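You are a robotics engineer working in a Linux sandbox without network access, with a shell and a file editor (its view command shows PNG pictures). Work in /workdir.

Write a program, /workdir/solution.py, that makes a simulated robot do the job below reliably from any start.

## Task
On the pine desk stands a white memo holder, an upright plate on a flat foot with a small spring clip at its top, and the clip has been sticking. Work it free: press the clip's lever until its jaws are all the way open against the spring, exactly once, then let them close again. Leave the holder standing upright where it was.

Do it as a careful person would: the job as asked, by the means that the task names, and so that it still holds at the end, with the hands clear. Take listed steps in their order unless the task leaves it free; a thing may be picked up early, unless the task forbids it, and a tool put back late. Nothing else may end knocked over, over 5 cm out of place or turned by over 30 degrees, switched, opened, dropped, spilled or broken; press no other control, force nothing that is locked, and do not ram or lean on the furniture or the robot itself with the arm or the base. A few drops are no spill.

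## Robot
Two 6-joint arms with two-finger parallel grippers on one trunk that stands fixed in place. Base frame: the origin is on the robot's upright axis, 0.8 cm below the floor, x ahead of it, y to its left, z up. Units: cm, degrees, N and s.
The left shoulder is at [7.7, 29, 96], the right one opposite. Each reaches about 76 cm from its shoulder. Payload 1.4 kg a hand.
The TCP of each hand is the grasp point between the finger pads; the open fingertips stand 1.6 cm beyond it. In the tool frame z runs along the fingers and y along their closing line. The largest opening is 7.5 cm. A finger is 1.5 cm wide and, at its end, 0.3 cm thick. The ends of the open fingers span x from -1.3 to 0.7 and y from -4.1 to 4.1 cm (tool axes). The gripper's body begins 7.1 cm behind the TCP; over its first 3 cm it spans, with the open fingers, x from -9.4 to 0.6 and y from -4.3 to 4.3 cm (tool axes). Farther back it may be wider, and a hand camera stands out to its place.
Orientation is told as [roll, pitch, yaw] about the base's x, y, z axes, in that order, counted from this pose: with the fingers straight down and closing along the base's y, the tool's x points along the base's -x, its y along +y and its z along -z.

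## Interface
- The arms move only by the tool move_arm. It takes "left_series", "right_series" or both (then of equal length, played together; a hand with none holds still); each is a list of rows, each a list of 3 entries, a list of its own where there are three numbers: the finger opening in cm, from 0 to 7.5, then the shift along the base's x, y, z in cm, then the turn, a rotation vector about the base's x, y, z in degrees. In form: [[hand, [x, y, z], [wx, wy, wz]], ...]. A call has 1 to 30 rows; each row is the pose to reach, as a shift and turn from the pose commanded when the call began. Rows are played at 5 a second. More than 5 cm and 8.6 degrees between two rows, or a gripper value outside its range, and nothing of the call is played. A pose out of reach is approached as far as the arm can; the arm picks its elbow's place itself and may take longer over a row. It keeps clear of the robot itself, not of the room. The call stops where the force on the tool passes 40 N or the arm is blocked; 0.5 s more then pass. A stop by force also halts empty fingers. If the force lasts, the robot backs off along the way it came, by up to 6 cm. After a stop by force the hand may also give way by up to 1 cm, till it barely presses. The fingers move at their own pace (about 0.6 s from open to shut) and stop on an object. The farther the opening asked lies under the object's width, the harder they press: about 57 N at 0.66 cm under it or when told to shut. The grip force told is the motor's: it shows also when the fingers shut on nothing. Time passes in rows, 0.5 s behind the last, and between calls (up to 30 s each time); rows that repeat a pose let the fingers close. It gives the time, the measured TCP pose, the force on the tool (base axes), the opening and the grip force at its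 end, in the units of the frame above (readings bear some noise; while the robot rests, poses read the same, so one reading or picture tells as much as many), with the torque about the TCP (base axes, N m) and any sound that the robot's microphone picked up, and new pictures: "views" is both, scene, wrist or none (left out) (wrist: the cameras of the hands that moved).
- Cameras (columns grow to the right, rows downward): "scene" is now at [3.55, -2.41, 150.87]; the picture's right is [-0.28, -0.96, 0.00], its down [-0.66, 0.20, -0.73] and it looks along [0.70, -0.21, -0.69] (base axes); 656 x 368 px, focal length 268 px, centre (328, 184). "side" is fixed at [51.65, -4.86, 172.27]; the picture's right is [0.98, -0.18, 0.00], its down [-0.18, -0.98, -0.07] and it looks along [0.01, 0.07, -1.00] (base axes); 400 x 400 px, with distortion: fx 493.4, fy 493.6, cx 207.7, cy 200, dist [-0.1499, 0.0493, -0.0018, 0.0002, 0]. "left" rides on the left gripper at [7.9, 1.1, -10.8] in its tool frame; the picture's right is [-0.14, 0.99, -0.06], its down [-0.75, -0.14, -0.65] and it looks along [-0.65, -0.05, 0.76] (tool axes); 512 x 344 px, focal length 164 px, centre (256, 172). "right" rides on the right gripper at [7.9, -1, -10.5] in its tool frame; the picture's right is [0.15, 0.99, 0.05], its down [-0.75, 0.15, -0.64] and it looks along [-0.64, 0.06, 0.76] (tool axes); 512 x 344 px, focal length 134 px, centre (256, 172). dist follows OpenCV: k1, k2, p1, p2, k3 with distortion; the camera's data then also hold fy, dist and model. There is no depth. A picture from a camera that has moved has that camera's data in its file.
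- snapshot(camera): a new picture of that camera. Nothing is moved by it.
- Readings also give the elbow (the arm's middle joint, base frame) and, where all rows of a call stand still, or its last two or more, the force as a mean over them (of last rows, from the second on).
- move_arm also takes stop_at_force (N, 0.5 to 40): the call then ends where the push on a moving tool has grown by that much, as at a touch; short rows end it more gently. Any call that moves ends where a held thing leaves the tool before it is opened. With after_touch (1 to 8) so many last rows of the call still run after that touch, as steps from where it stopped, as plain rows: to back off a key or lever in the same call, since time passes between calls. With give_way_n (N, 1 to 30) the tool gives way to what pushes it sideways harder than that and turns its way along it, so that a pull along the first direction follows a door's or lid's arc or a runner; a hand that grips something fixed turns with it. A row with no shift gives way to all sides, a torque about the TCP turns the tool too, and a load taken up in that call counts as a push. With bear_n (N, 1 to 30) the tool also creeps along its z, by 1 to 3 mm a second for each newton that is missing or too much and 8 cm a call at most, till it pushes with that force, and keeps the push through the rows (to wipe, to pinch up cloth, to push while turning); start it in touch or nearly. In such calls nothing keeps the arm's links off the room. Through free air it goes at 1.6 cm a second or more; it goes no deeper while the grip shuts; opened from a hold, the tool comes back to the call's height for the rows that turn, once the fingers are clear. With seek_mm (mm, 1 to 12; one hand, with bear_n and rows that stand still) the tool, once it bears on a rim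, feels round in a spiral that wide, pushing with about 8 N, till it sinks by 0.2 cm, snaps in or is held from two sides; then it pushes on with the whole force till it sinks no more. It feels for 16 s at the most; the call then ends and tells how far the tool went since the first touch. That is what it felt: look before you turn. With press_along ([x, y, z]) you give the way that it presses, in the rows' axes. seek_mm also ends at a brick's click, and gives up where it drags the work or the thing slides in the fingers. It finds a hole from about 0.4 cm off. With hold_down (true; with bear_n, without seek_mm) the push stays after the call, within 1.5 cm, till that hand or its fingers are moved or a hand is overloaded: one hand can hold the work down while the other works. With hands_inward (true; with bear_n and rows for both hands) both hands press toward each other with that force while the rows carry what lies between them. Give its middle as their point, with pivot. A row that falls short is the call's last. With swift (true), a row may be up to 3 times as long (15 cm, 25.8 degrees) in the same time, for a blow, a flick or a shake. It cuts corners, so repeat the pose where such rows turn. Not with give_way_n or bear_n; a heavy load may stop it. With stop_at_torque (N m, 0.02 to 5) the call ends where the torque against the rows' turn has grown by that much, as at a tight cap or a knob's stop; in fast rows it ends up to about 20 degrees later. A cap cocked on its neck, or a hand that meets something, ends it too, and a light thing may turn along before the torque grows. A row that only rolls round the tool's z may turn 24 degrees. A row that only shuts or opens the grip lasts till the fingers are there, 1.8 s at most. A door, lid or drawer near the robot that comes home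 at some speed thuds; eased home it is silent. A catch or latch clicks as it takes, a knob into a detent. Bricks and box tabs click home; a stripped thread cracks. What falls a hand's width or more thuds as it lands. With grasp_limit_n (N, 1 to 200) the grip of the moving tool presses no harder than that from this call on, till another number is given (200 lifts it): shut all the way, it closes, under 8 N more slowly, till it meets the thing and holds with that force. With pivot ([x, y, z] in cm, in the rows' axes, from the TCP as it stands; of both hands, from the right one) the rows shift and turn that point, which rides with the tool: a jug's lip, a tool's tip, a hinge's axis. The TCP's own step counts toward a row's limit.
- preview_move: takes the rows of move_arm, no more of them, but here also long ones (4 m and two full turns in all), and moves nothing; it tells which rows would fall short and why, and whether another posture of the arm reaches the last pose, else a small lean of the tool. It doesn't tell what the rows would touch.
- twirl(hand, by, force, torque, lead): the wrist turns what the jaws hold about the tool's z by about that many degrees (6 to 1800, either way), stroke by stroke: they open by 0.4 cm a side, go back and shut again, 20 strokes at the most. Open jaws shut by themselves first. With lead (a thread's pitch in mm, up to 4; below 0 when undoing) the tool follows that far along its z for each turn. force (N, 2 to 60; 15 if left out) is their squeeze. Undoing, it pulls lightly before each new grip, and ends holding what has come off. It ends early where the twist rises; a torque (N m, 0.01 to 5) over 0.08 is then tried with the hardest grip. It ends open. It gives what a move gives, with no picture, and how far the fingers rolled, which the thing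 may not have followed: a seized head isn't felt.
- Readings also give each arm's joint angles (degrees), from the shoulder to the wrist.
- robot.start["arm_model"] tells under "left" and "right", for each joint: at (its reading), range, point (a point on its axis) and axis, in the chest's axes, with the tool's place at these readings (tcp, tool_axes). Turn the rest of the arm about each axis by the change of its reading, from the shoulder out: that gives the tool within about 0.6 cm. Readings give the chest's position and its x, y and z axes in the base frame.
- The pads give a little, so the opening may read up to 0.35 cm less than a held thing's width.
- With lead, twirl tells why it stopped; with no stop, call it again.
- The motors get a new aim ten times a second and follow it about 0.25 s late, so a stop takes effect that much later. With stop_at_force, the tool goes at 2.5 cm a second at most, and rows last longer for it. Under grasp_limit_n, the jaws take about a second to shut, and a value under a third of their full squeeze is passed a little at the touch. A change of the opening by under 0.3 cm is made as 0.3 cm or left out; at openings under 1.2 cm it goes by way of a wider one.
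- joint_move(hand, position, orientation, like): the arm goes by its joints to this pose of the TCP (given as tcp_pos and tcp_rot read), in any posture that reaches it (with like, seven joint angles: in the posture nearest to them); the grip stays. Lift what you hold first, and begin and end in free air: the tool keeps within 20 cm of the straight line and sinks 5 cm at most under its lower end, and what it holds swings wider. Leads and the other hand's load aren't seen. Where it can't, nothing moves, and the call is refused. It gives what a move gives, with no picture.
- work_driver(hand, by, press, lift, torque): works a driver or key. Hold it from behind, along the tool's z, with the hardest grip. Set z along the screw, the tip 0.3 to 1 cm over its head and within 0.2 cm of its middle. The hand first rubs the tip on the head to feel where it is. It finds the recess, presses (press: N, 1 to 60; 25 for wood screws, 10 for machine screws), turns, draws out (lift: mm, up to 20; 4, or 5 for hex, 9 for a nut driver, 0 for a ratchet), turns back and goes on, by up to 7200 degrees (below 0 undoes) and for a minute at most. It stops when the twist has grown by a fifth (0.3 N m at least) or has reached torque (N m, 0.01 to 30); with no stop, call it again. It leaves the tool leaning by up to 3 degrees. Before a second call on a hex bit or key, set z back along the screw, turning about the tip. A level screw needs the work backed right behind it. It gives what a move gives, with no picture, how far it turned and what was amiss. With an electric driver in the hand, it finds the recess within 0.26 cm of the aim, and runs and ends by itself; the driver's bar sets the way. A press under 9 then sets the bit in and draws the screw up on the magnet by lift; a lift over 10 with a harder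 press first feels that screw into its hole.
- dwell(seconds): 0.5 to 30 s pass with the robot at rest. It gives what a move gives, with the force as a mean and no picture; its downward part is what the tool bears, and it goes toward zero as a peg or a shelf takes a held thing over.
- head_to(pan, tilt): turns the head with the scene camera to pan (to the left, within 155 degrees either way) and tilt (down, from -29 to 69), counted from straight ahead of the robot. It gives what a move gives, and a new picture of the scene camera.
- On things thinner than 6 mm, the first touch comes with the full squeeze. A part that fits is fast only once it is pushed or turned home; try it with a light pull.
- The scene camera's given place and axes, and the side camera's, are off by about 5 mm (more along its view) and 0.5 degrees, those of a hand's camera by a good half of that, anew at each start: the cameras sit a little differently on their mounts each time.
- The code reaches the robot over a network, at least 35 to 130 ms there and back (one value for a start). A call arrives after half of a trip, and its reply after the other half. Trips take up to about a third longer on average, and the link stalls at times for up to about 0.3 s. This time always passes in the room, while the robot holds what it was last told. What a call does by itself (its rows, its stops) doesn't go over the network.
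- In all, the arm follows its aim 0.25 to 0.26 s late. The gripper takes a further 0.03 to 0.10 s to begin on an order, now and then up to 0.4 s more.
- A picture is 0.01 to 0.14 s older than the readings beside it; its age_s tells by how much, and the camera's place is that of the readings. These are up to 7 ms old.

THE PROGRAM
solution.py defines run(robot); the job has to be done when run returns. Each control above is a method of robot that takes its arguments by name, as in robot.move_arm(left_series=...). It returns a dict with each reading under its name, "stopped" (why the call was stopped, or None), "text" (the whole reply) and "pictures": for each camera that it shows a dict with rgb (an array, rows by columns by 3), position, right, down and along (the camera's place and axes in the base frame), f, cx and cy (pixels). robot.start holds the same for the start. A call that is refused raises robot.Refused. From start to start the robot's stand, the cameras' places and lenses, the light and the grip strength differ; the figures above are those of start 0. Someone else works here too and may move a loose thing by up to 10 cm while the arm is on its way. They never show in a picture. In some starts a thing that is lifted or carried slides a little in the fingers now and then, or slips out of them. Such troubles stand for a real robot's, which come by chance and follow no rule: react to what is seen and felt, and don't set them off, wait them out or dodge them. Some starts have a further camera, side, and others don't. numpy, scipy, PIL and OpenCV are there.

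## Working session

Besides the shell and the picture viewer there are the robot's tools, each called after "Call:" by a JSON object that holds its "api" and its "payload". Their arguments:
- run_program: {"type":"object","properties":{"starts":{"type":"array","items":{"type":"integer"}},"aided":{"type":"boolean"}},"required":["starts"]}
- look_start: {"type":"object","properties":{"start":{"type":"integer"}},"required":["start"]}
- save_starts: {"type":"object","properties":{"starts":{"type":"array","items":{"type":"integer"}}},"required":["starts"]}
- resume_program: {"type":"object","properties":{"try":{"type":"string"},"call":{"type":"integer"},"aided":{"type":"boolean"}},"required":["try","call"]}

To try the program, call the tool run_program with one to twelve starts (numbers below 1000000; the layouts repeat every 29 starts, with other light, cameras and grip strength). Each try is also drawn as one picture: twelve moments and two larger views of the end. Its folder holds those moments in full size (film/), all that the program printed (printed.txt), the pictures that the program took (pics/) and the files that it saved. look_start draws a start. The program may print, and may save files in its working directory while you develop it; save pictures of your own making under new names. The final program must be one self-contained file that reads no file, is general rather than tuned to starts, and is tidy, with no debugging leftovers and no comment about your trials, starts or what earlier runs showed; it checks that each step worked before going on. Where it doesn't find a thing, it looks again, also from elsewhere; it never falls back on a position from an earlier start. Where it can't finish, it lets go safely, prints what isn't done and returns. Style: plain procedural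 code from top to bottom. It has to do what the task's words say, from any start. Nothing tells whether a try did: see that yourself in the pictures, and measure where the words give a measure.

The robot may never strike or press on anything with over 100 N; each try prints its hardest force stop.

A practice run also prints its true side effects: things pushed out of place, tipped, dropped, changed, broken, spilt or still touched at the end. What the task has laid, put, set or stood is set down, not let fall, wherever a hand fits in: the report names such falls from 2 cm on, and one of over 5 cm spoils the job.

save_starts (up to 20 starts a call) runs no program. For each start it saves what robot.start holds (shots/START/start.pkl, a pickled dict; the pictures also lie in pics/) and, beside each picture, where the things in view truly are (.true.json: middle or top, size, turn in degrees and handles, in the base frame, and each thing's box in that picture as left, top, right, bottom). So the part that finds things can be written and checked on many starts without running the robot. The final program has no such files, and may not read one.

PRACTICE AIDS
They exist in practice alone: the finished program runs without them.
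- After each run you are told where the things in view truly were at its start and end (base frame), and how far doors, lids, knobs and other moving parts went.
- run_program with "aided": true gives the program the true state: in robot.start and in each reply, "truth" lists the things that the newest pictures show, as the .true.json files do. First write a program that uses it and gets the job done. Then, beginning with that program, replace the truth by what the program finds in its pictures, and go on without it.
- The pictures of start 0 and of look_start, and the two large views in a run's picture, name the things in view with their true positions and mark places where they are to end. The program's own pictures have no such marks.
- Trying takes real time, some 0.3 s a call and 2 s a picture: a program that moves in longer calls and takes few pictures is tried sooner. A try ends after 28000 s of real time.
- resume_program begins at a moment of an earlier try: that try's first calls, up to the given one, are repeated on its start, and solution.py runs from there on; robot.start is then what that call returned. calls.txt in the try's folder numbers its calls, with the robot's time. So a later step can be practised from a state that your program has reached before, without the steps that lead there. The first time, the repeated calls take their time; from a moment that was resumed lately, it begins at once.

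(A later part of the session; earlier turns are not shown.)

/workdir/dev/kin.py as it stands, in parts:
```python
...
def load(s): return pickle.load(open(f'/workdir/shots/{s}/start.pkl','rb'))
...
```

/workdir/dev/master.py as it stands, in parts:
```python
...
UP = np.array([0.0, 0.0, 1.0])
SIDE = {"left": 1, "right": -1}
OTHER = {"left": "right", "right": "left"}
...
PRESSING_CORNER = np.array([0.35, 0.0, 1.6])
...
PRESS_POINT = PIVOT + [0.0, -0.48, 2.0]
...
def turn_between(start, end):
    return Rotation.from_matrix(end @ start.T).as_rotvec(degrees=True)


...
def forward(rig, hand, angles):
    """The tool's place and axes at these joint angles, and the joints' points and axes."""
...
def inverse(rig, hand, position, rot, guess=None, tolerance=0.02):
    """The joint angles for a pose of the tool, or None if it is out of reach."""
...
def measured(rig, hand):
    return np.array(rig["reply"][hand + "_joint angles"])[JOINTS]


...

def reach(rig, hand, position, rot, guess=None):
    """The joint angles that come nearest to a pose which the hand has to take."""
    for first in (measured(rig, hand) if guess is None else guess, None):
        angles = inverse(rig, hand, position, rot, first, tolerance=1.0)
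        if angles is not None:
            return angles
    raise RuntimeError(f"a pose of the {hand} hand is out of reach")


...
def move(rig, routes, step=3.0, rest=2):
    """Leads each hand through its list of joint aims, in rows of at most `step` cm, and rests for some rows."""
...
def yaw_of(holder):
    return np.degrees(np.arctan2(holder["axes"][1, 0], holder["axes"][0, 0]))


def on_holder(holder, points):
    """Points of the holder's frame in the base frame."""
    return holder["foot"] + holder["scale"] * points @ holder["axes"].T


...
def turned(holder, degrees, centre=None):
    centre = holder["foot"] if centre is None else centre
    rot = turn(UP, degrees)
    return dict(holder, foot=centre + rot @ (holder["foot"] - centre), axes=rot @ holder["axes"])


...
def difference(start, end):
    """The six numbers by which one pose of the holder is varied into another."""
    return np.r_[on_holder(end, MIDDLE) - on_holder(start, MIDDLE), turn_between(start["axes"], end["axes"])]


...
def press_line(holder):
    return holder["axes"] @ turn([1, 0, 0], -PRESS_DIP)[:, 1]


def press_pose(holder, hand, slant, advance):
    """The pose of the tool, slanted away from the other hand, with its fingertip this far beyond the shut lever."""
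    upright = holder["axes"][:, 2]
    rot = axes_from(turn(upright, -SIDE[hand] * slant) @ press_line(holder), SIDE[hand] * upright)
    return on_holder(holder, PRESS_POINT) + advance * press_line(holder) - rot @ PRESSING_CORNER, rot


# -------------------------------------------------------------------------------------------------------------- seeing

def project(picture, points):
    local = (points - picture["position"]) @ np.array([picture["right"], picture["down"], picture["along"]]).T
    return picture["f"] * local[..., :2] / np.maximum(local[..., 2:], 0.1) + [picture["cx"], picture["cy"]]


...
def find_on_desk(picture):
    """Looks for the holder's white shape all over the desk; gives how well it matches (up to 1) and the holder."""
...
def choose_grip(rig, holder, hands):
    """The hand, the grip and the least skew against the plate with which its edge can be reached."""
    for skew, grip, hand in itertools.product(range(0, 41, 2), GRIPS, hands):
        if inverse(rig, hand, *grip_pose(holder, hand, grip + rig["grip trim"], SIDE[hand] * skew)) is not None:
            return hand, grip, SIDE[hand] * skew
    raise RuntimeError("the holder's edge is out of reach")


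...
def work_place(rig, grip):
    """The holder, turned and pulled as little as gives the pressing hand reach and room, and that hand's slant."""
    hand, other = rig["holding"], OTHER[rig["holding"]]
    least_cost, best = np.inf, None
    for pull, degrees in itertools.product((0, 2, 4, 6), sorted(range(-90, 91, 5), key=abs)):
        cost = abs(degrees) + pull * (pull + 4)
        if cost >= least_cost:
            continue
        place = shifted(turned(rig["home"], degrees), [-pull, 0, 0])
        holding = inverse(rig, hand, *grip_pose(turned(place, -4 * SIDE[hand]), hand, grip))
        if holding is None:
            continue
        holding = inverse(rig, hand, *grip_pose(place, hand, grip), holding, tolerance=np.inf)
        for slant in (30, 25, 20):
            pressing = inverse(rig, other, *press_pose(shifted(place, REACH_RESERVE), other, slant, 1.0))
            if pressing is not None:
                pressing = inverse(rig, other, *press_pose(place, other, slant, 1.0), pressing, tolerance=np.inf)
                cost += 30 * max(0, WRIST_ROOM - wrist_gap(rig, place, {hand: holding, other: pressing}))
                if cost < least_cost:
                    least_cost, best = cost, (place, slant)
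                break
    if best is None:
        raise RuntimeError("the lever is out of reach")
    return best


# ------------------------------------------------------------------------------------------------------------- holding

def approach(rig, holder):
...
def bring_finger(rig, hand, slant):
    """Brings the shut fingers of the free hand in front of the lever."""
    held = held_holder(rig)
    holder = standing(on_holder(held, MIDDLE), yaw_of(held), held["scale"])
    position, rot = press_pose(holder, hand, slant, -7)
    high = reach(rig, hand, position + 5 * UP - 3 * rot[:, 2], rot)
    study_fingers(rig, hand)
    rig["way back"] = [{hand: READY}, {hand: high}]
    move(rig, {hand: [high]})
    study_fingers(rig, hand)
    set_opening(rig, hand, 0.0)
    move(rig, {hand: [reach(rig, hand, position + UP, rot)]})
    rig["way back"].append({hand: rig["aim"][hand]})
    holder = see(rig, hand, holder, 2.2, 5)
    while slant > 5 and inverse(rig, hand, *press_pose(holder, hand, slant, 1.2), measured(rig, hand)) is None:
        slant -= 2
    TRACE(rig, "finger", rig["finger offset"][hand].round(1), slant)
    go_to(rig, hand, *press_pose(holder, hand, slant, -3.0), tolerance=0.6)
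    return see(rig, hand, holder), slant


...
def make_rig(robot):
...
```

```bash
cd /workdir/dev && cat > plans.py <<'E'
import sys,os,pickle
import kin
src=sys.argv[1]
G={}; exec(open(src).read(),G); globals().update(G); G['TRACE']=lambda *a:None
class R: pass
starts=sorted(map(int,os.listdir('/workdir/shots')))
cache='/tmp/found.pkl'
F=pickle.load(open(cache,'rb')) if os.path.exists(cache) else {}
for n in starts:
    r=R(); r.start=kin.load(n); rig=make_rig(r); rig['grip trim']=np.zeros(3)
    if n not in F: F[n]=find_on_desk(r.start['pictures']['scene']); pickle.dump(F,open(cache,'wb'))
    m,h=F[n]
    hand,grip,skew=choose_grip(rig,h,SIDE); rig['holding']=hand; rig['home']=h
    place,slant=work_place(rig,grip); o=OTHER[hand]
    out=[]
    p,rot=press_pose(place,o,slant,-7)
    for pose in (press_pose(place,o,slant,1),press_pose(place,o,slant,-3),(p+UP,rot),(p+5*UP-3*rot[:,2],rot)):
        q=inverse(rig,o,*pose,None,99); pp,rr=forward(rig,o,q)[:2]; e=np.linalg.norm(np.r_[pp-pose[0],0.3*turn_between(rr,pose[1])])
        out.append(f"{q[2]:3.0f} {q[3]:4.0f} {q[4]:3.0f} {q[5]:4.0f} e{e:.1f}")
    print(n,round(m,2),hand[0],h['foot'][:2].round(),round(yaw_of(h)),difference(h,place).round()[[0,5]],slant,' | '.join(out))
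E
time python plans.py master.py
```

```text
0 0.87 l [66. -0.] -51 [0. 0.] 30  85  -35  39 -103 e0.0 |  98  -40  37 -104 e0.0 | 109  -42  35 -105 e0.0 | 112  -34  32 -107 e0.0
1 0.8 l [70.  2.] 6 [  0. -65.] 30  73  -31  49  -99 e0.0 |  88  -38  49  -99 e0.0 | 101  -42  47  -99 e0.0 | 106  -36  45 -100 e0.0
2 0.81 l [68.  3.] -62 [0. 0.] 30  81  -36  54  -97 e0.0 |  95  -43  54  -97 e0.0 | 107  -46  53  -98 e0.0 | 113  -41  51  -98 e0.0
3 0.97 l [66. 10.] -79 [0. 5.] 30  75  -37  78  -92 e0.0 |  90  -44  80  -92 e0.0 | 102  -48  81  -92 e0.0 | 110  -45  81  -92 e0.0
4 0.87 l [68. 10.] 21 [  0. -70.] 30  55  -22  45 -100 e0.0 |  75  -31  44 -100 e0.0 |  90  -36  43 -101 e0.0 |  95  -31  41 -102 e0.0
5 0.96 l [69. -2.] 12 [ -2. -70.] 30  88  -39  45 -100 e0.0 | 101  -45  43 -101 e0.0 | 112  -47  42 -101 e0.0 | 116  -40  39 -103 e0.0
6 0.91 l [69.  7.] -64 [0. 0.] 30  73  -33  62  -95 e0.0 |  89  -41  62  -95 e0.0 | 102  -45  62  -95 e0.0 | 108  -40  61  -96 e0.0
7 0.97 l [65.  3.] -30 [  0. -10.] 30  77  -23  28 -109 e0.0 |  89  -26  26 -111 e0.0 |  99  -26  23 -114 e0.0 |  98  -14  20 -115 e1.0
8 0.98 l [68. 14.] -20 [  0. -30.] 25  54  -22  56  -97 e0.0 |  74  -31  56  -97 e0.0 |  89  -36  55  -97 e0.0 |  96  -32  53  -98 e0.0
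9 0.97 l [70.  4.] -76 [0. 5.] 30  77  -36  68  -94 e0.0 |  92  -43  68  -94 e0.0 | 105  -47  69  -94 e0.0 | 112  -43  67  -94 e0.0
10 0.83 l [70. -2.] -49 [ -2. -10.] 30  85  -37  46 -100 e0.0 |  98  -43  45 -100 e0.0 | 110  -45  43 -101 e0.0 | 114  -38  40 -102 e0.0
11 0.96 l [65. 10.] 5 [  0. -40.] 30  56  -15  29 -109 e0.0 |  73  -21  27 -110 e0.0 |  85  -22  25 -113 e0.0 |  86  -12  22 -115 e0.4
12 0.97 l [71.  3.] -91 [ 0. 20.] 30  75  -37  66  -95 e0.0 |  90  -44  66  -94 e0.0 | 103  -48  67  -94 e0.0 | 111  -44  65  -95 e0.0
13 0.92 l [66.  9.] -42 [0. 0.] 30  63  -23  37 -104 e0.0 |  80  -29  35 -105 e0.0 |  92  -32  33 -106 e0.0 |  95  -25  30 -108 e0.0
14 0.96 l [74. -2.] -66 [-2.  5.] 30  70  -31  48  -99 e0.0 |  86  -38  47 -100 e0.0 |  99  -43  46 -100 e0.0 | 104  -37  43 -101 e0.0
15 0.96 l [63. 10.] -83 [0. 5.] 30  85  -41  86  -91 e0.0 |  97  -46  88  -90 e0.0 | 108  -49  90  -90 e0.0 | 115  -45  90  -90 e0.0
16 0.95 l [70. -9.] -68 [0. 5.] 30  88  -37  44 -100 e0.0 | 101  -42  43 -101 e0.0 | 112  -45  42 -102 e0.0 | 115  -37  39 -103 e0.0
17 0.87 r [64. -4.] -98 [ 0. -5.] 30  96  -48  78  -92 e0.0 | 108  -53  79  -92 e0.0 | 119  -56  81  -92 e0.0 | 125  -50  81  -92 e0.0
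18 0.95 l [65. 13.] -73 [0. 5.] 30  74  -34  75  -93 e0.0 |  89  -41  76  -93 e0.0 | 102  -45  77  -92 e0.0 | 109  -40  76  -92 e0.0
19 0.97 l [72.  8.] -8 [ -2. -45.] 30  58  -23  48  -99 e0.0 |  77  -31  48  -99 e0.0 |  91  -36  47 -100 e0.0 |  96  -31  44 -101 e0.0
20 0.92 l [70. -7.] -68 [0. 5.] 30  85  -38  45 -100 e0.0 |  98  -43  44 -101 e0.0 | 110  -46  42 -101 e0.0 | 114  -39  39 -102 e0.0
21 0.92 l [71. -2.] -70 [0. 5.] 30  77  -35  52  -98 e0.0 |  92  -42  52  -98 e0.0 | 105  -46  51  -98 e0.0 | 110  -40  49  -99 e0.0
22 0.88 l [65. -1.] 4 [  0. -45.] 30  81  -23  26 -111 e0.0 |  92  -25  24 -114 e0.0 | 101  -22  21 -115 e0.8 |  99   -9  18 -115 e2.5
23 0.94 l [68. 15.] 13 [ -2. -60.] 25  55  -23  55  -97 e0.0 |  75  -33  54  -97 e0.0 |  90  -38  53  -98 e0.0 |  96  -34  51  -98 e0.0
24 0.94 l [73.  7.] -87 [-2. 15.] 30  64  -29  70  -94 e0.0 |  82  -37  71  -94 e0.0 |  96  -42  72  -93 e0.0 | 103  -39  71  -94 e0.0
25 0.97 l [70. -8.] -27 [ -4. -35.] 30 100  -45  44 -101 e0.0 | 111  -50  42 -101 e0.0 | 122  -51  40 -102 e0.0 | 125  -42  37 -104 e0.0
26 0.98 l [76. -4.] -26 [ -6. -35.] 30  82  -36  47 -100 e0.0 |  96  -42  46 -100 e0.0 | 108  -45  44 -100 e0.0 | 112  -38  42 -101 e0.0
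27 0.9 l [72. -2.] 9 [ -2. -70.] 30  79  -35  48  -99 e0.0 |  94  -41  47  -99 e0.0 | 106  -45  46 -100 e0.0 | 110  -38  43 -101 e0.0
28 0.97 l [70. -1.] -63 [0. 5.] 30  75  -32  45 -100 e0.0 |  90  -39  44 -101 e0.0 | 102  -43  43 -101 e0.0 | 107  -36  40 -102 e0.0
29 0.96 l [66.  0.] -50 [0. 0.] 30  85  -35  38 -103 e0.0 |  98  -40  37 -104 e0.0 | 109  -42  35 -105 e0.0 | 112  -34  31 -107 e0.0
30 0.78 l [66.  4.] -83 [0. 5.] 30  89  -44  79  -92 e0.0 | 102  -49  80  -92 e0.0 | 113  -52  82  -91 e0.0 | 120  -47  82  -91 e0.0
31 0.89 l [65.  2.] -60 [0. 0.] 30  91  -42  54  -97 e0.0 | 104  -48  53  -98 e0.0 | 115  -51  52  -98 e0.0 | 120  -44  50  -99 e0.0
32 0.95 l [67. 11.] -80 [0. 5.] 30  69  -34  80  -92 e0.0 |  85  -42  81  -92 e0.0 |  98  -46  83  -91 e0.0 | 106  -43  83  -91 e0.0
33 0.9 l [69. 11.] 21 [  0. -75.] 30  56  -25  51  -98 e0.0 |  76  -34  51  -98 e0.0 |  91  -39  50  -98 e0.0 |  97  -35  48  -99 e0.0
41 0.94 l [69.  1.] -91 [ 0. 20.] 30  82  -41  65  -95 e0.0 |  96  -47  65  -95 e0.0 | 109  -51  65  -95 e0.0 | 116  -47  64  -95 e0.0
43 0.94 l [75. -2.] -66 [-2.  5.] 30  65  -28  48  -99 e0.0 |  82  -36  47 -100 e0.0 |  96  -40  45 -100 e0.0 | 101  -35  43 -101 e0.0
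51 0.94 l [66. -3.] 1 [  0. -55.] 30  91  -37  39 -102 e0.0 | 103  -41  38 -103 e0.0 | 114  -43  36 -104 e0.0 | 116  -34  32 -106 e0.0
53 0.95 l [72.  7.] -84 [ 0. 20.] 30  56  -24  59  -96 e0.0 |  76  -33  59  -96 e0.0 |  91  -38  59  -96 e0.0 |  98  -35  58  -96 e0.0
54 0.97 l [71. -9.] -28 [ -2. -20.] 30  76  -21  25 -112 e0.0 |  88  -23  23 -115 e0.0 |  97  -21  20 -115 e1.3 |  96   -7  17 -115 e3.2
1000 0.94 l [75. -1.] -65 [-2.  5.] 30  66  -29  47  -99 e0.0 |  83  -37  46 -100 e0.0 |  97  -41  45 -100 e0.0 | 102  -36  43 -101 e0.0
1001 0.97 l [63. 11.] -84 [ 0. 10.] 30  82  -39  82  -91 e0.0 |  95  -45  84  -91 e0.0 | 107  -48  86  -91 e0.0 | 114  -44  86  -91 e0.0
5002 0.82 l [75. -0.] -64 [-2.  5.] 30  59  -26  47 -100 e0.0 |  78  -34  46 -100 e0.0 |  92  -39  45 -100 e0.0 |  98  -34  42 -101 e0.0
77777 0.85 l [71. -0.] -63 [0. 5.] 30  71  -30  46 -100 e0.0 |  86  -37  45 -100 e0.0 |  99  -41  43 -101 e0.0 | 104  -36  41 -102 e0.0
123456 0.95 l [69. 11.] -79 [ 0. 10.] 30  63  -30  72  -93 e0.0 |  80  -39  73  -93 e0.0 |  95  -44  74  -93 e0.0 | 103  -41  73  -93 e0.0
200001 0.96 r [65. -3.] -98 [ 0. -5.] 30  94  -47  77  -92 e0.0 | 107  -52  78  -92 e0.0 | 118  -55  80  -92 e0.0 | 124  -50  79  -92 e0.0
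500000 0.96 l [65. 10.] 6 [  0. -45.] 30  62  -21  35 -105 e0.0 |  78  -28  33 -106 e0.0 |  91  -31  31 -107 e0.0 |  93  -23  28 -110 e0.0
654321 0.94 l [68. 15.] 13 [  0. -65.] 20  54  -25  66  -94 e0.0 |  75  -34  66  -95 e0.0 |  90  -40  66  -95 e0.0 |  98  -37  64  -95 e0.0
888888 0.81 l [69.  5.] -76 [0. 5.] 30  76  -36  69  -94 e0.0 |  91  -43  69  -94 e0.0 | 104  -47  70  -94 e0.0 | 111  -43  69  -94 e0.0
999999 0.97 l [72. -2.] -69 [0. 5.] 30  74  -33  52  -98 e0.0 |  90  -40  51  -98 e0.0 | 103  -44  50  -98 e0.0 | 108  -39  48  -99 e0.0
real	1m16.273s
user	1m16.263s
sys	0m0.180s
```

```bash
cd /workdir/dev && cp master.py master_v1.py && python - <<'E'
s=open('master.py').read()
s=s.replace('''    return on_holder(holder, PRESS_POINT) + advance * press_line(holder) - rot @ PRESSING_CORNER, rot

''','''    return on_holder(holder, PRESS_POINT) + advance * press_line(holder) - rot @ PRESSING_CORNER, rot


def way_to_lever(holder, hand, slant):
    """The two poses by which the pressing hand comes: high before the lever, and then level with it."""
    position, rot = press_pose(holder, hand, slant, -7)
    return (position + 5 * UP - 3 * rot[:, 2], rot), (position + UP, rot)

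''')
s=s.replace('''def reach(rig, hand, position, rot, guess=None):''','''def reach(rig, hand, position, rot, guess=None, tolerance=1.0):''')
s=s.replace('''first, tolerance=1.0)
        if angles is not None:''','''first, tolerance)
        if angles is not None:''')
s=s.replace('''            if pressing is not None:
                pressing = inverse(rig, other, *press_pose(place''','''            high, _ = way_to_lever(turned(place, 4 * SIDE[hand]), other, slant)
            if pressing is not None and inverse(rig, other, *high, pressing) is not None:
                pressing = inverse(rig, other, *press_pose(place''')
s=s.replace('''    position, rot = press_pose(holder, hand, slant, -7)
    high = reach(rig, hand, position + 5 * UP - 3 * rot[:, 2], rot)
''','''    high, level = (reach(rig, hand, *pose, tolerance=3.0) for pose in way_to_lever(holder, hand, slant))
''')
s=s.replace('''    move(rig, {hand: [reach(rig, hand, position + UP, rot)]})
    rig["way back"].append({hand: rig["aim"][hand]})
''','''    move(rig, {hand: [level]})
    rig["way back"].append({hand: level})
''')
s=s.replace('''    while slant > 5 and inverse(rig, hand, *press_pose(holder, hand, slant, 1.2), measured(rig, hand)) is None:
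        slant -= 2
''','''    slant = fit_slant(rig, hand, holder, slant)
''')
s=s.replace('''# ------------------------------------------------------------------------------------------------------------- holding
''','''def fit_slant(rig, hand, holder, planned):
    """The slant nearest to the planned one with which the hand can make its whole stroke."""
    for slant in sorted(range(planned + 6, 4, -2), key=lambda slant: abs(slant - planned)):
        poses = [press_pose(holder, hand, slant, advance) for advance in (-3.0, 1.2)]
        if all(inverse(rig, hand, *pose, measured(rig, hand)) is not None for pose in poses):
            return slant
    raise RuntimeError("the lever is out of reach")


# ------------------------------------------------------------------------------------------------------------- holding
''')
open('master.py','w').write(s)
E
diff master_v1.py master.py; python plans.py master.py | cut -c1-120
```

```text
139c139
< def reach(rig, hand, position, rot, guess=None):
---
> def reach(rig, hand, position, rot, guess=None, tolerance=1.0):
142c142
<         angles = inverse(rig, hand, position, rot, first, tolerance=1.0)
---
>         angles = inverse(rig, hand, position, rot, first, tolerance)
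298a299,304
> def way_to_lever(holder, hand, slant):
>     """The two poses by which the pressing hand comes: high before the lever, and then level with it."""
>     position, rot = press_pose(holder, hand, slant, -7)
>     return (position + 5 * UP - 3 * rot[:, 2], rot), (position + UP, rot)
> 
> 
649c655,656
<             if pressing is not None:
---
>             high, _ = way_to_lever(turned(place, 4 * SIDE[hand]), other, slant)
>             if pressing is not None and inverse(rig, other, *high, pressing) is not None:
659a667,675
> def fit_slant(rig, hand, holder, planned):
>     """The slant nearest to the planned one with which the hand can make its whole stroke."""
>     for slant in sorted(range(planned + 6, 4, -2), key=lambda slant: abs(slant - planned)):
>         poses = [press_pose(holder, hand, slant, advance) for advance in (-3.0, 1.2)]
>         if all(inverse(rig, hand, *pose, measured(rig, hand)) is not None for pose in poses):
>             return slant
>     raise RuntimeError("the lever is out of reach")
> 
> 
819,820c835
<     position, rot = press_pose(holder, hand, slant, -7)
<     high = reach(rig, hand, position + 5 * UP - 3 * rot[:, 2], rot)
---
>     high, level = (reach(rig, hand, *pose, tolerance=3.0) for pose in way_to_lever(holder, hand, slant))
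826,827c841,842
<     move(rig, {hand: [reach(rig, hand, position + UP, rot)]})
<     rig["way back"].append({hand: rig["aim"][hand]})
---
>     move(rig, {hand: [level]})
>     rig["way back"].append({hand: level})
829,830c844
<     while slant > 5 and inverse(rig, hand, *press_pose(holder, hand, slant, 1.2), measured(rig, hand)) is None:
<         slant -= 2
---
>     slant = fit_slant(rig, hand, holder, slant)
0 0.87 l [66. -0.] -51 [0. 0.] 30  85  -35  39 -103 e0.0 |  98  -40  37 -104 e0.0 | 109  -42  35 -105 e0.0 | 112  -34  3
1 0.8 l [70.  2.] 6 [  0. -65.] 30  73  -31  49  -99 e0.0 |  88  -38  49  -99 e0.0 | 101  -42  47  -99 e0.0 | 106  -36  
2 0.81 l [68.  3.] -62 [0. 0.] 30  81  -36  54  -97 e0.0 |  95  -43  54  -97 e0.0 | 107  -46  53  -98 e0.0 | 113  -41  5
3 0.97 l [66. 10.] -79 [0. 5.] 30  75  -37  78  -92 e0.0 |  90  -44  80  -92 e0.0 | 102  -48  81  -92 e0.0 | 110  -45  8
4 0.87 l [68. 10.] 21 [  0. -70.] 30  55  -22  45 -100 e0.0 |  75  -31  44 -100 e0.0 |  90  -36  43 -101 e0.0 |  95  -31
5 0.96 l [69. -2.] 12 [ -2. -70.] 30  88  -39  45 -100 e0.0 | 101  -45  43 -101 e0.0 | 112  -47  42 -101 e0.0 | 116  -40
6 0.91 l [69.  7.] -64 [0. 0.] 30  73  -33  62  -95 e0.0 |  89  -41  62  -95 e0.0 | 102  -45  62  -95 e0.0 | 108  -40  6
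7 0.97 l [65.  3.] -30 [  0. -20.] 30  87  -35  40 -102 e0.0 |  99  -40  39 -103 e0.0 | 110  -42  37 -104 e0.0 | 113  -3
8 0.98 l [68. 14.] -20 [  0. -30.] 25  54  -22  56  -97 e0.0 |  74  -31  56  -97 e0.0 |  89  -36  55  -97 e0.0 |  96  -3
9 0.97 l [70.  4.] -76 [0. 5.] 30  77  -36  68  -94 e0.0 |  92  -43  68  -94 e0.0 | 105  -47  69  -94 e0.0 | 112  -43  6
10 0.83 l [70. -2.] -49 [ -2. -10.] 30  85  -37  46 -100 e0.0 |  98  -43  45 -100 e0.0 | 110  -45  43 -101 e0.0 | 114  -
11 0.96 l [65. 10.] 5 [  0. -45.] 30  64  -22  35 -105 e0.0 |  80  -29  33 -106 e0.0 |  92  -31  31 -107 e0.0 |  95  -24
12 0.97 l [71.  3.] -91 [ 0. 20.] 30  75  -37  66  -95 e0.0 |  90  -44  66  -94 e0.0 | 103  -48  67  -94 e0.0 | 111  -44
13 0.92 l [66.  9.] -42 [0. 0.] 30  63  -23  37 -104 e0.0 |  80  -29  35 -105 e0.0 |  92  -32  33 -106 e0.0 |  95  -25  
14 0.96 l [74. -2.] -66 [-2.  5.] 30  70  -31  48  -99 e0.0 |  86  -38  47 -100 e0.0 |  99  -43  46 -100 e0.0 | 104  -37
15 0.96 l [63. 10.] -83 [0. 5.] 30  85  -41  86  -91 e0.0 |  97  -46  88  -90 e0.0 | 108  -49  90  -90 e0.0 | 115  -45  
16 0.95 l [70. -9.] -68 [0. 5.] 30  88  -37  44 -100 e0.0 | 101  -42  43 -101 e0.0 | 112  -45  42 -102 e0.0 | 115  -37  
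17 0.87 r [64. -4.] -98 [ 0. -5.] 30  96  -48  78  -92 e0.0 | 108  -53  79  -92 e0.0 | 119  -56  81  -92 e0.0 | 125  -50
18 0.95 l [65. 13.] -73 [0. 5.] 30  74  -34  75  -93 e0.0 |  89  -41  76  -93 e0.0 | 102  -45  77  -92 e0.0 | 109  -40  
19 0.97 l [72.  8.] -8 [ -2. -45.] 30  58  -23  48  -99 e0.0 |  77  -31  48  -99 e0.0 |  91  -36  47 -100 e0.0 |  96  -3
20 0.92 l [70. -7.] -68 [0. 5.] 30  85  -38  45 -100 e0.0 |  98  -43  44 -101 e0.0 | 110  -46  42 -101 e0.0 | 114  -39  
21 0.92 l [71. -2.] -70 [0. 5.] 30  77  -35  52  -98 e0.0 |  92  -42  52  -98 e0.0 | 105  -46  51  -98 e0.0 | 110  -40  
22 0.88 l [65. -1.] 4 [  0. -55.] 30  91  -36  38 -103 e0.0 | 103  -40  36 -104 e0.0 | 113  -41  34 -105 e0.0 | 115  -32
23 0.94 l [68. 15.] 13 [ -2. -60.] 25  55  -23  55  -97 e0.0 |  75  -33  54  -97 e0.0 |  90  -38  53  -98 e0.0 |  96  -3
24 0.94 l [73.  7.] -87 [-2. 15.] 30  64  -29  70  -94 e0.0 |  82  -37  71  -94 e0.0 |  96  -42  72  -93 e0.0 | 103  -39
25 0.97 l [70. -8.] -27 [ -4. -35.] 30 100  -45  44 -101 e0.0 | 111  -50  42 -101 e0.0 | 122  -51  40 -102 e0.0 | 125  -
26 0.98 l [76. -4.] -26 [ -6. -35.] 30  82  -36  47 -100 e0.0 |  96  -42  46 -100 e0.0 | 108  -45  44 -100 e0.0 | 112  -
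27 0.9 l [72. -2.] 9 [ -2. -70.] 30  79  -35  48  -99 e0.0 |  94  -41  47  -99 e0.0 | 106  -45  46 -100 e0.0 | 110  -38 
28 0.97 l [70. -1.] -63 [0. 5.] 30  75  -32  45 -100 e0.0 |  90  -39  44 -101 e0.0 | 102  -43  43 -101 e0.0 | 107  -36  
29 0.96 l [66.  0.] -50 [0. 0.] 30  85  -35  38 -103 e0.0 |  98  -40  37 -104 e0.0 | 109  -42  35 -105 e0.0 | 112  -34  
30 0.78 l [66.  4.] -83 [0. 5.] 30  89  -44  79  -92 e0.0 | 102  -49  80  -92 e0.0 | 113  -52  82  -91 e0.0 | 120  -47  
31 0.89 l [65.  2.] -60 [0. 0.] 30  91  -42  54  -97 e0.0 | 104  -48  53  -98 e0.0 | 115  -51  52  -98 e0.0 | 120  -44  
32 0.95 l [67. 11.] -80 [0. 5.] 30  69  -34  80  -92 e0.0 |  85  -42  81  -92 e0.0 |  98  -46  83  -91 e0.0 | 106  -43  
33 0.9 l [69. 11.] 21 [  0. -75.] 30  56  -25  51  -98 e0.0 |  76  -34  51  -98 e0.0 |  91  -39  50  -98 e0.0 |  97  -35
41 0.94 l [69.  1.] -91 [ 0. 20.] 30  82  -41  65  -95 e0.0 |  96  -47  65  -95 e0.0 | 109  -51  65  -95 e0.0 | 116  -47
43 0.94 l [75. -2.] -66 [-2.  5.] 30  65  -28  48  -99 e0.0 |  82  -36  47 -100 e0.0 |  96  -40  45 -100 e0.0 | 101  -35
51 0.94 l [66. -3.] 1 [  0. -55.] 30  91  -37  39 -102 e0.0 | 103  -41  38 -103 e0.0 | 114  -43  36 -104 e0.0 | 116  -34
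53 0.95 l [72.  7.] -84 [ 0. 20.] 30  56  -24  59  -96 e0.0 |  76  -33  59  -96 e0.0 |  91  -38  59  -96 e0.0 |  98  -35
54 0.97 l [71. -9.] -28 [ -6. -40.] 30 106  -50  51  -98 e0.0 | 118  -55  50  -99 e0.0 | 128  -57  48  -99 e0.0 | 132  -
1000 0.94 l [75. -1.] -65 [-2.  5.] 30  66  -29  47  -99 e0.0 |  83  -37  46 -100 e0.0 |  97  -41  45 -100 e0.0 | 102  -
1001 0.97 l [63. 11.] -84 [ 0. 10.] 30  82  -39  82  -91 e0.0 |  95  -45  84  -91 e0.0 | 107  -48  86  -91 e0.0 | 114  -
5002 0.82 l [75. -0.] -64 [-2.  5.] 30  59  -26  47 -100 e0.0 |  78  -34  46 -100 e0.0 |  92  -39  45 -100 e0.0 |  98  -
77777 0.85 l [71. -0.] -63 [0. 5.] 30  71  -30  46 -100 e0.0 |  86  -37  45 -100 e0.0 |  99  -41  43 -101 e0.0 | 104  -3
123456 0.95 l [69. 11.] -79 [ 0. 10.] 30  63  -30  72  -93 e0.0 |  80  -39  73  -93 e0.0 |  95  -44  74  -93 e0.0 | 103 
200001 0.96 r [65. -3.] -98 [ 0. -5.] 30  94  -47  77  -92 e0.0 | 107  -52  78  -92 e0.0 | 118  -55  80  -92 e0.0 | 124 
500000 0.96 l [65. 10.] 6 [  0. -45.] 30  62  -21  35 -105 e0.0 |  78  -28  33 -106 e0.0 |  91  -31  31 -107 e0.0 |  93 
654321 0.94 l [68. 15.] 13 [  0. -65.] 20  54  -25  66  -94 e0.0 |  75  -34  66  -95 e0.0 |  90  -40  66  -95 e0.0 |  98
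888888 0.81 l [69.  5.] -76 [0. 5.] 30  76  -36  69  -94 e0.0 |  91  -43  69  -94 e0.0 | 104  -47  70  -94 e0.0 | 111  -
999999 0.97 l [72. -2.] -69 [0. 5.] 30  74  -33  52  -98 e0.0 |  90  -40  51  -98 e0.0 | 103  -44  50  -98 e0.0 | 108  -
```

```bash
cd /workdir/dev && python - <<'E'
s=open('master.py').read()
s=s.replace('''    for slant in sorted(range(planned + 6, 4, -2), key=lambda slant: abs(slant - planned)):
        poses = [press_pose(holder, hand, slant, advance) for advance in (-3.0, 1.2)]
        if all(inverse(rig, hand, *pose, measured(rig, hand)) is not None for pose in poses):
''','''    slants = sorted(range(planned + 6, 4, -2), key=lambda slant: abs(slant - planned))
    for tolerance, slant in itertools.product((0.02, 0.6), slants):
        poses = [press_pose(holder, hand, slant, advance) for advance in (-3.0, 1.2)]
        if all(inverse(rig, hand, *pose, measured(rig, hand), tolerance) is not None for pose in poses):
''')
open('master.py','w').write(s)
E
cat master.py devlog.py > ../solution.py && python mock.py 22 54 | cut -c1-250
```

```text
Not done: the jaws were not seen all the way open; the jaws were not seen shut again
[off [ 0. -0.  0.]] [plan left 25.0 0 [  0. -55.] 30] [finger [-0. -0.  0.] 30] [grip 2.5 3.4 0.92] 1:None/4.5/-0.0/x-0.0 3:None/14.2/0.0 5:None/23.3/0.0 7:None/31.6/0.0 10:None/41.9/0.0 13:None/44.9/0.1 16:None/47.3/0.2 19:None/49.5/0.2/x-0.1 22:Non
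ok 22 87 calls 566 rows
Done.
[off [-0. -0. -0.]] [plan left 25.0 0 [ -6. -40.] 30] [finger [-0. -0. -0.] 30] [grip 2.5 3.4 0.92] 1:-0.0/4.8/0.0/x0.1 3:-0.0/14.7/0.1 5:-0.0/23.2/0.2 7:-0.0/30.4/0.3 10:-0.0/39.3/0.4 13:-0.0/41.0/0.5 16:-0.0/42.3/0.7 19:-0.0/43.3/0.9/x1.5 [shut -4]
ok 54 81 calls 490 rows
```

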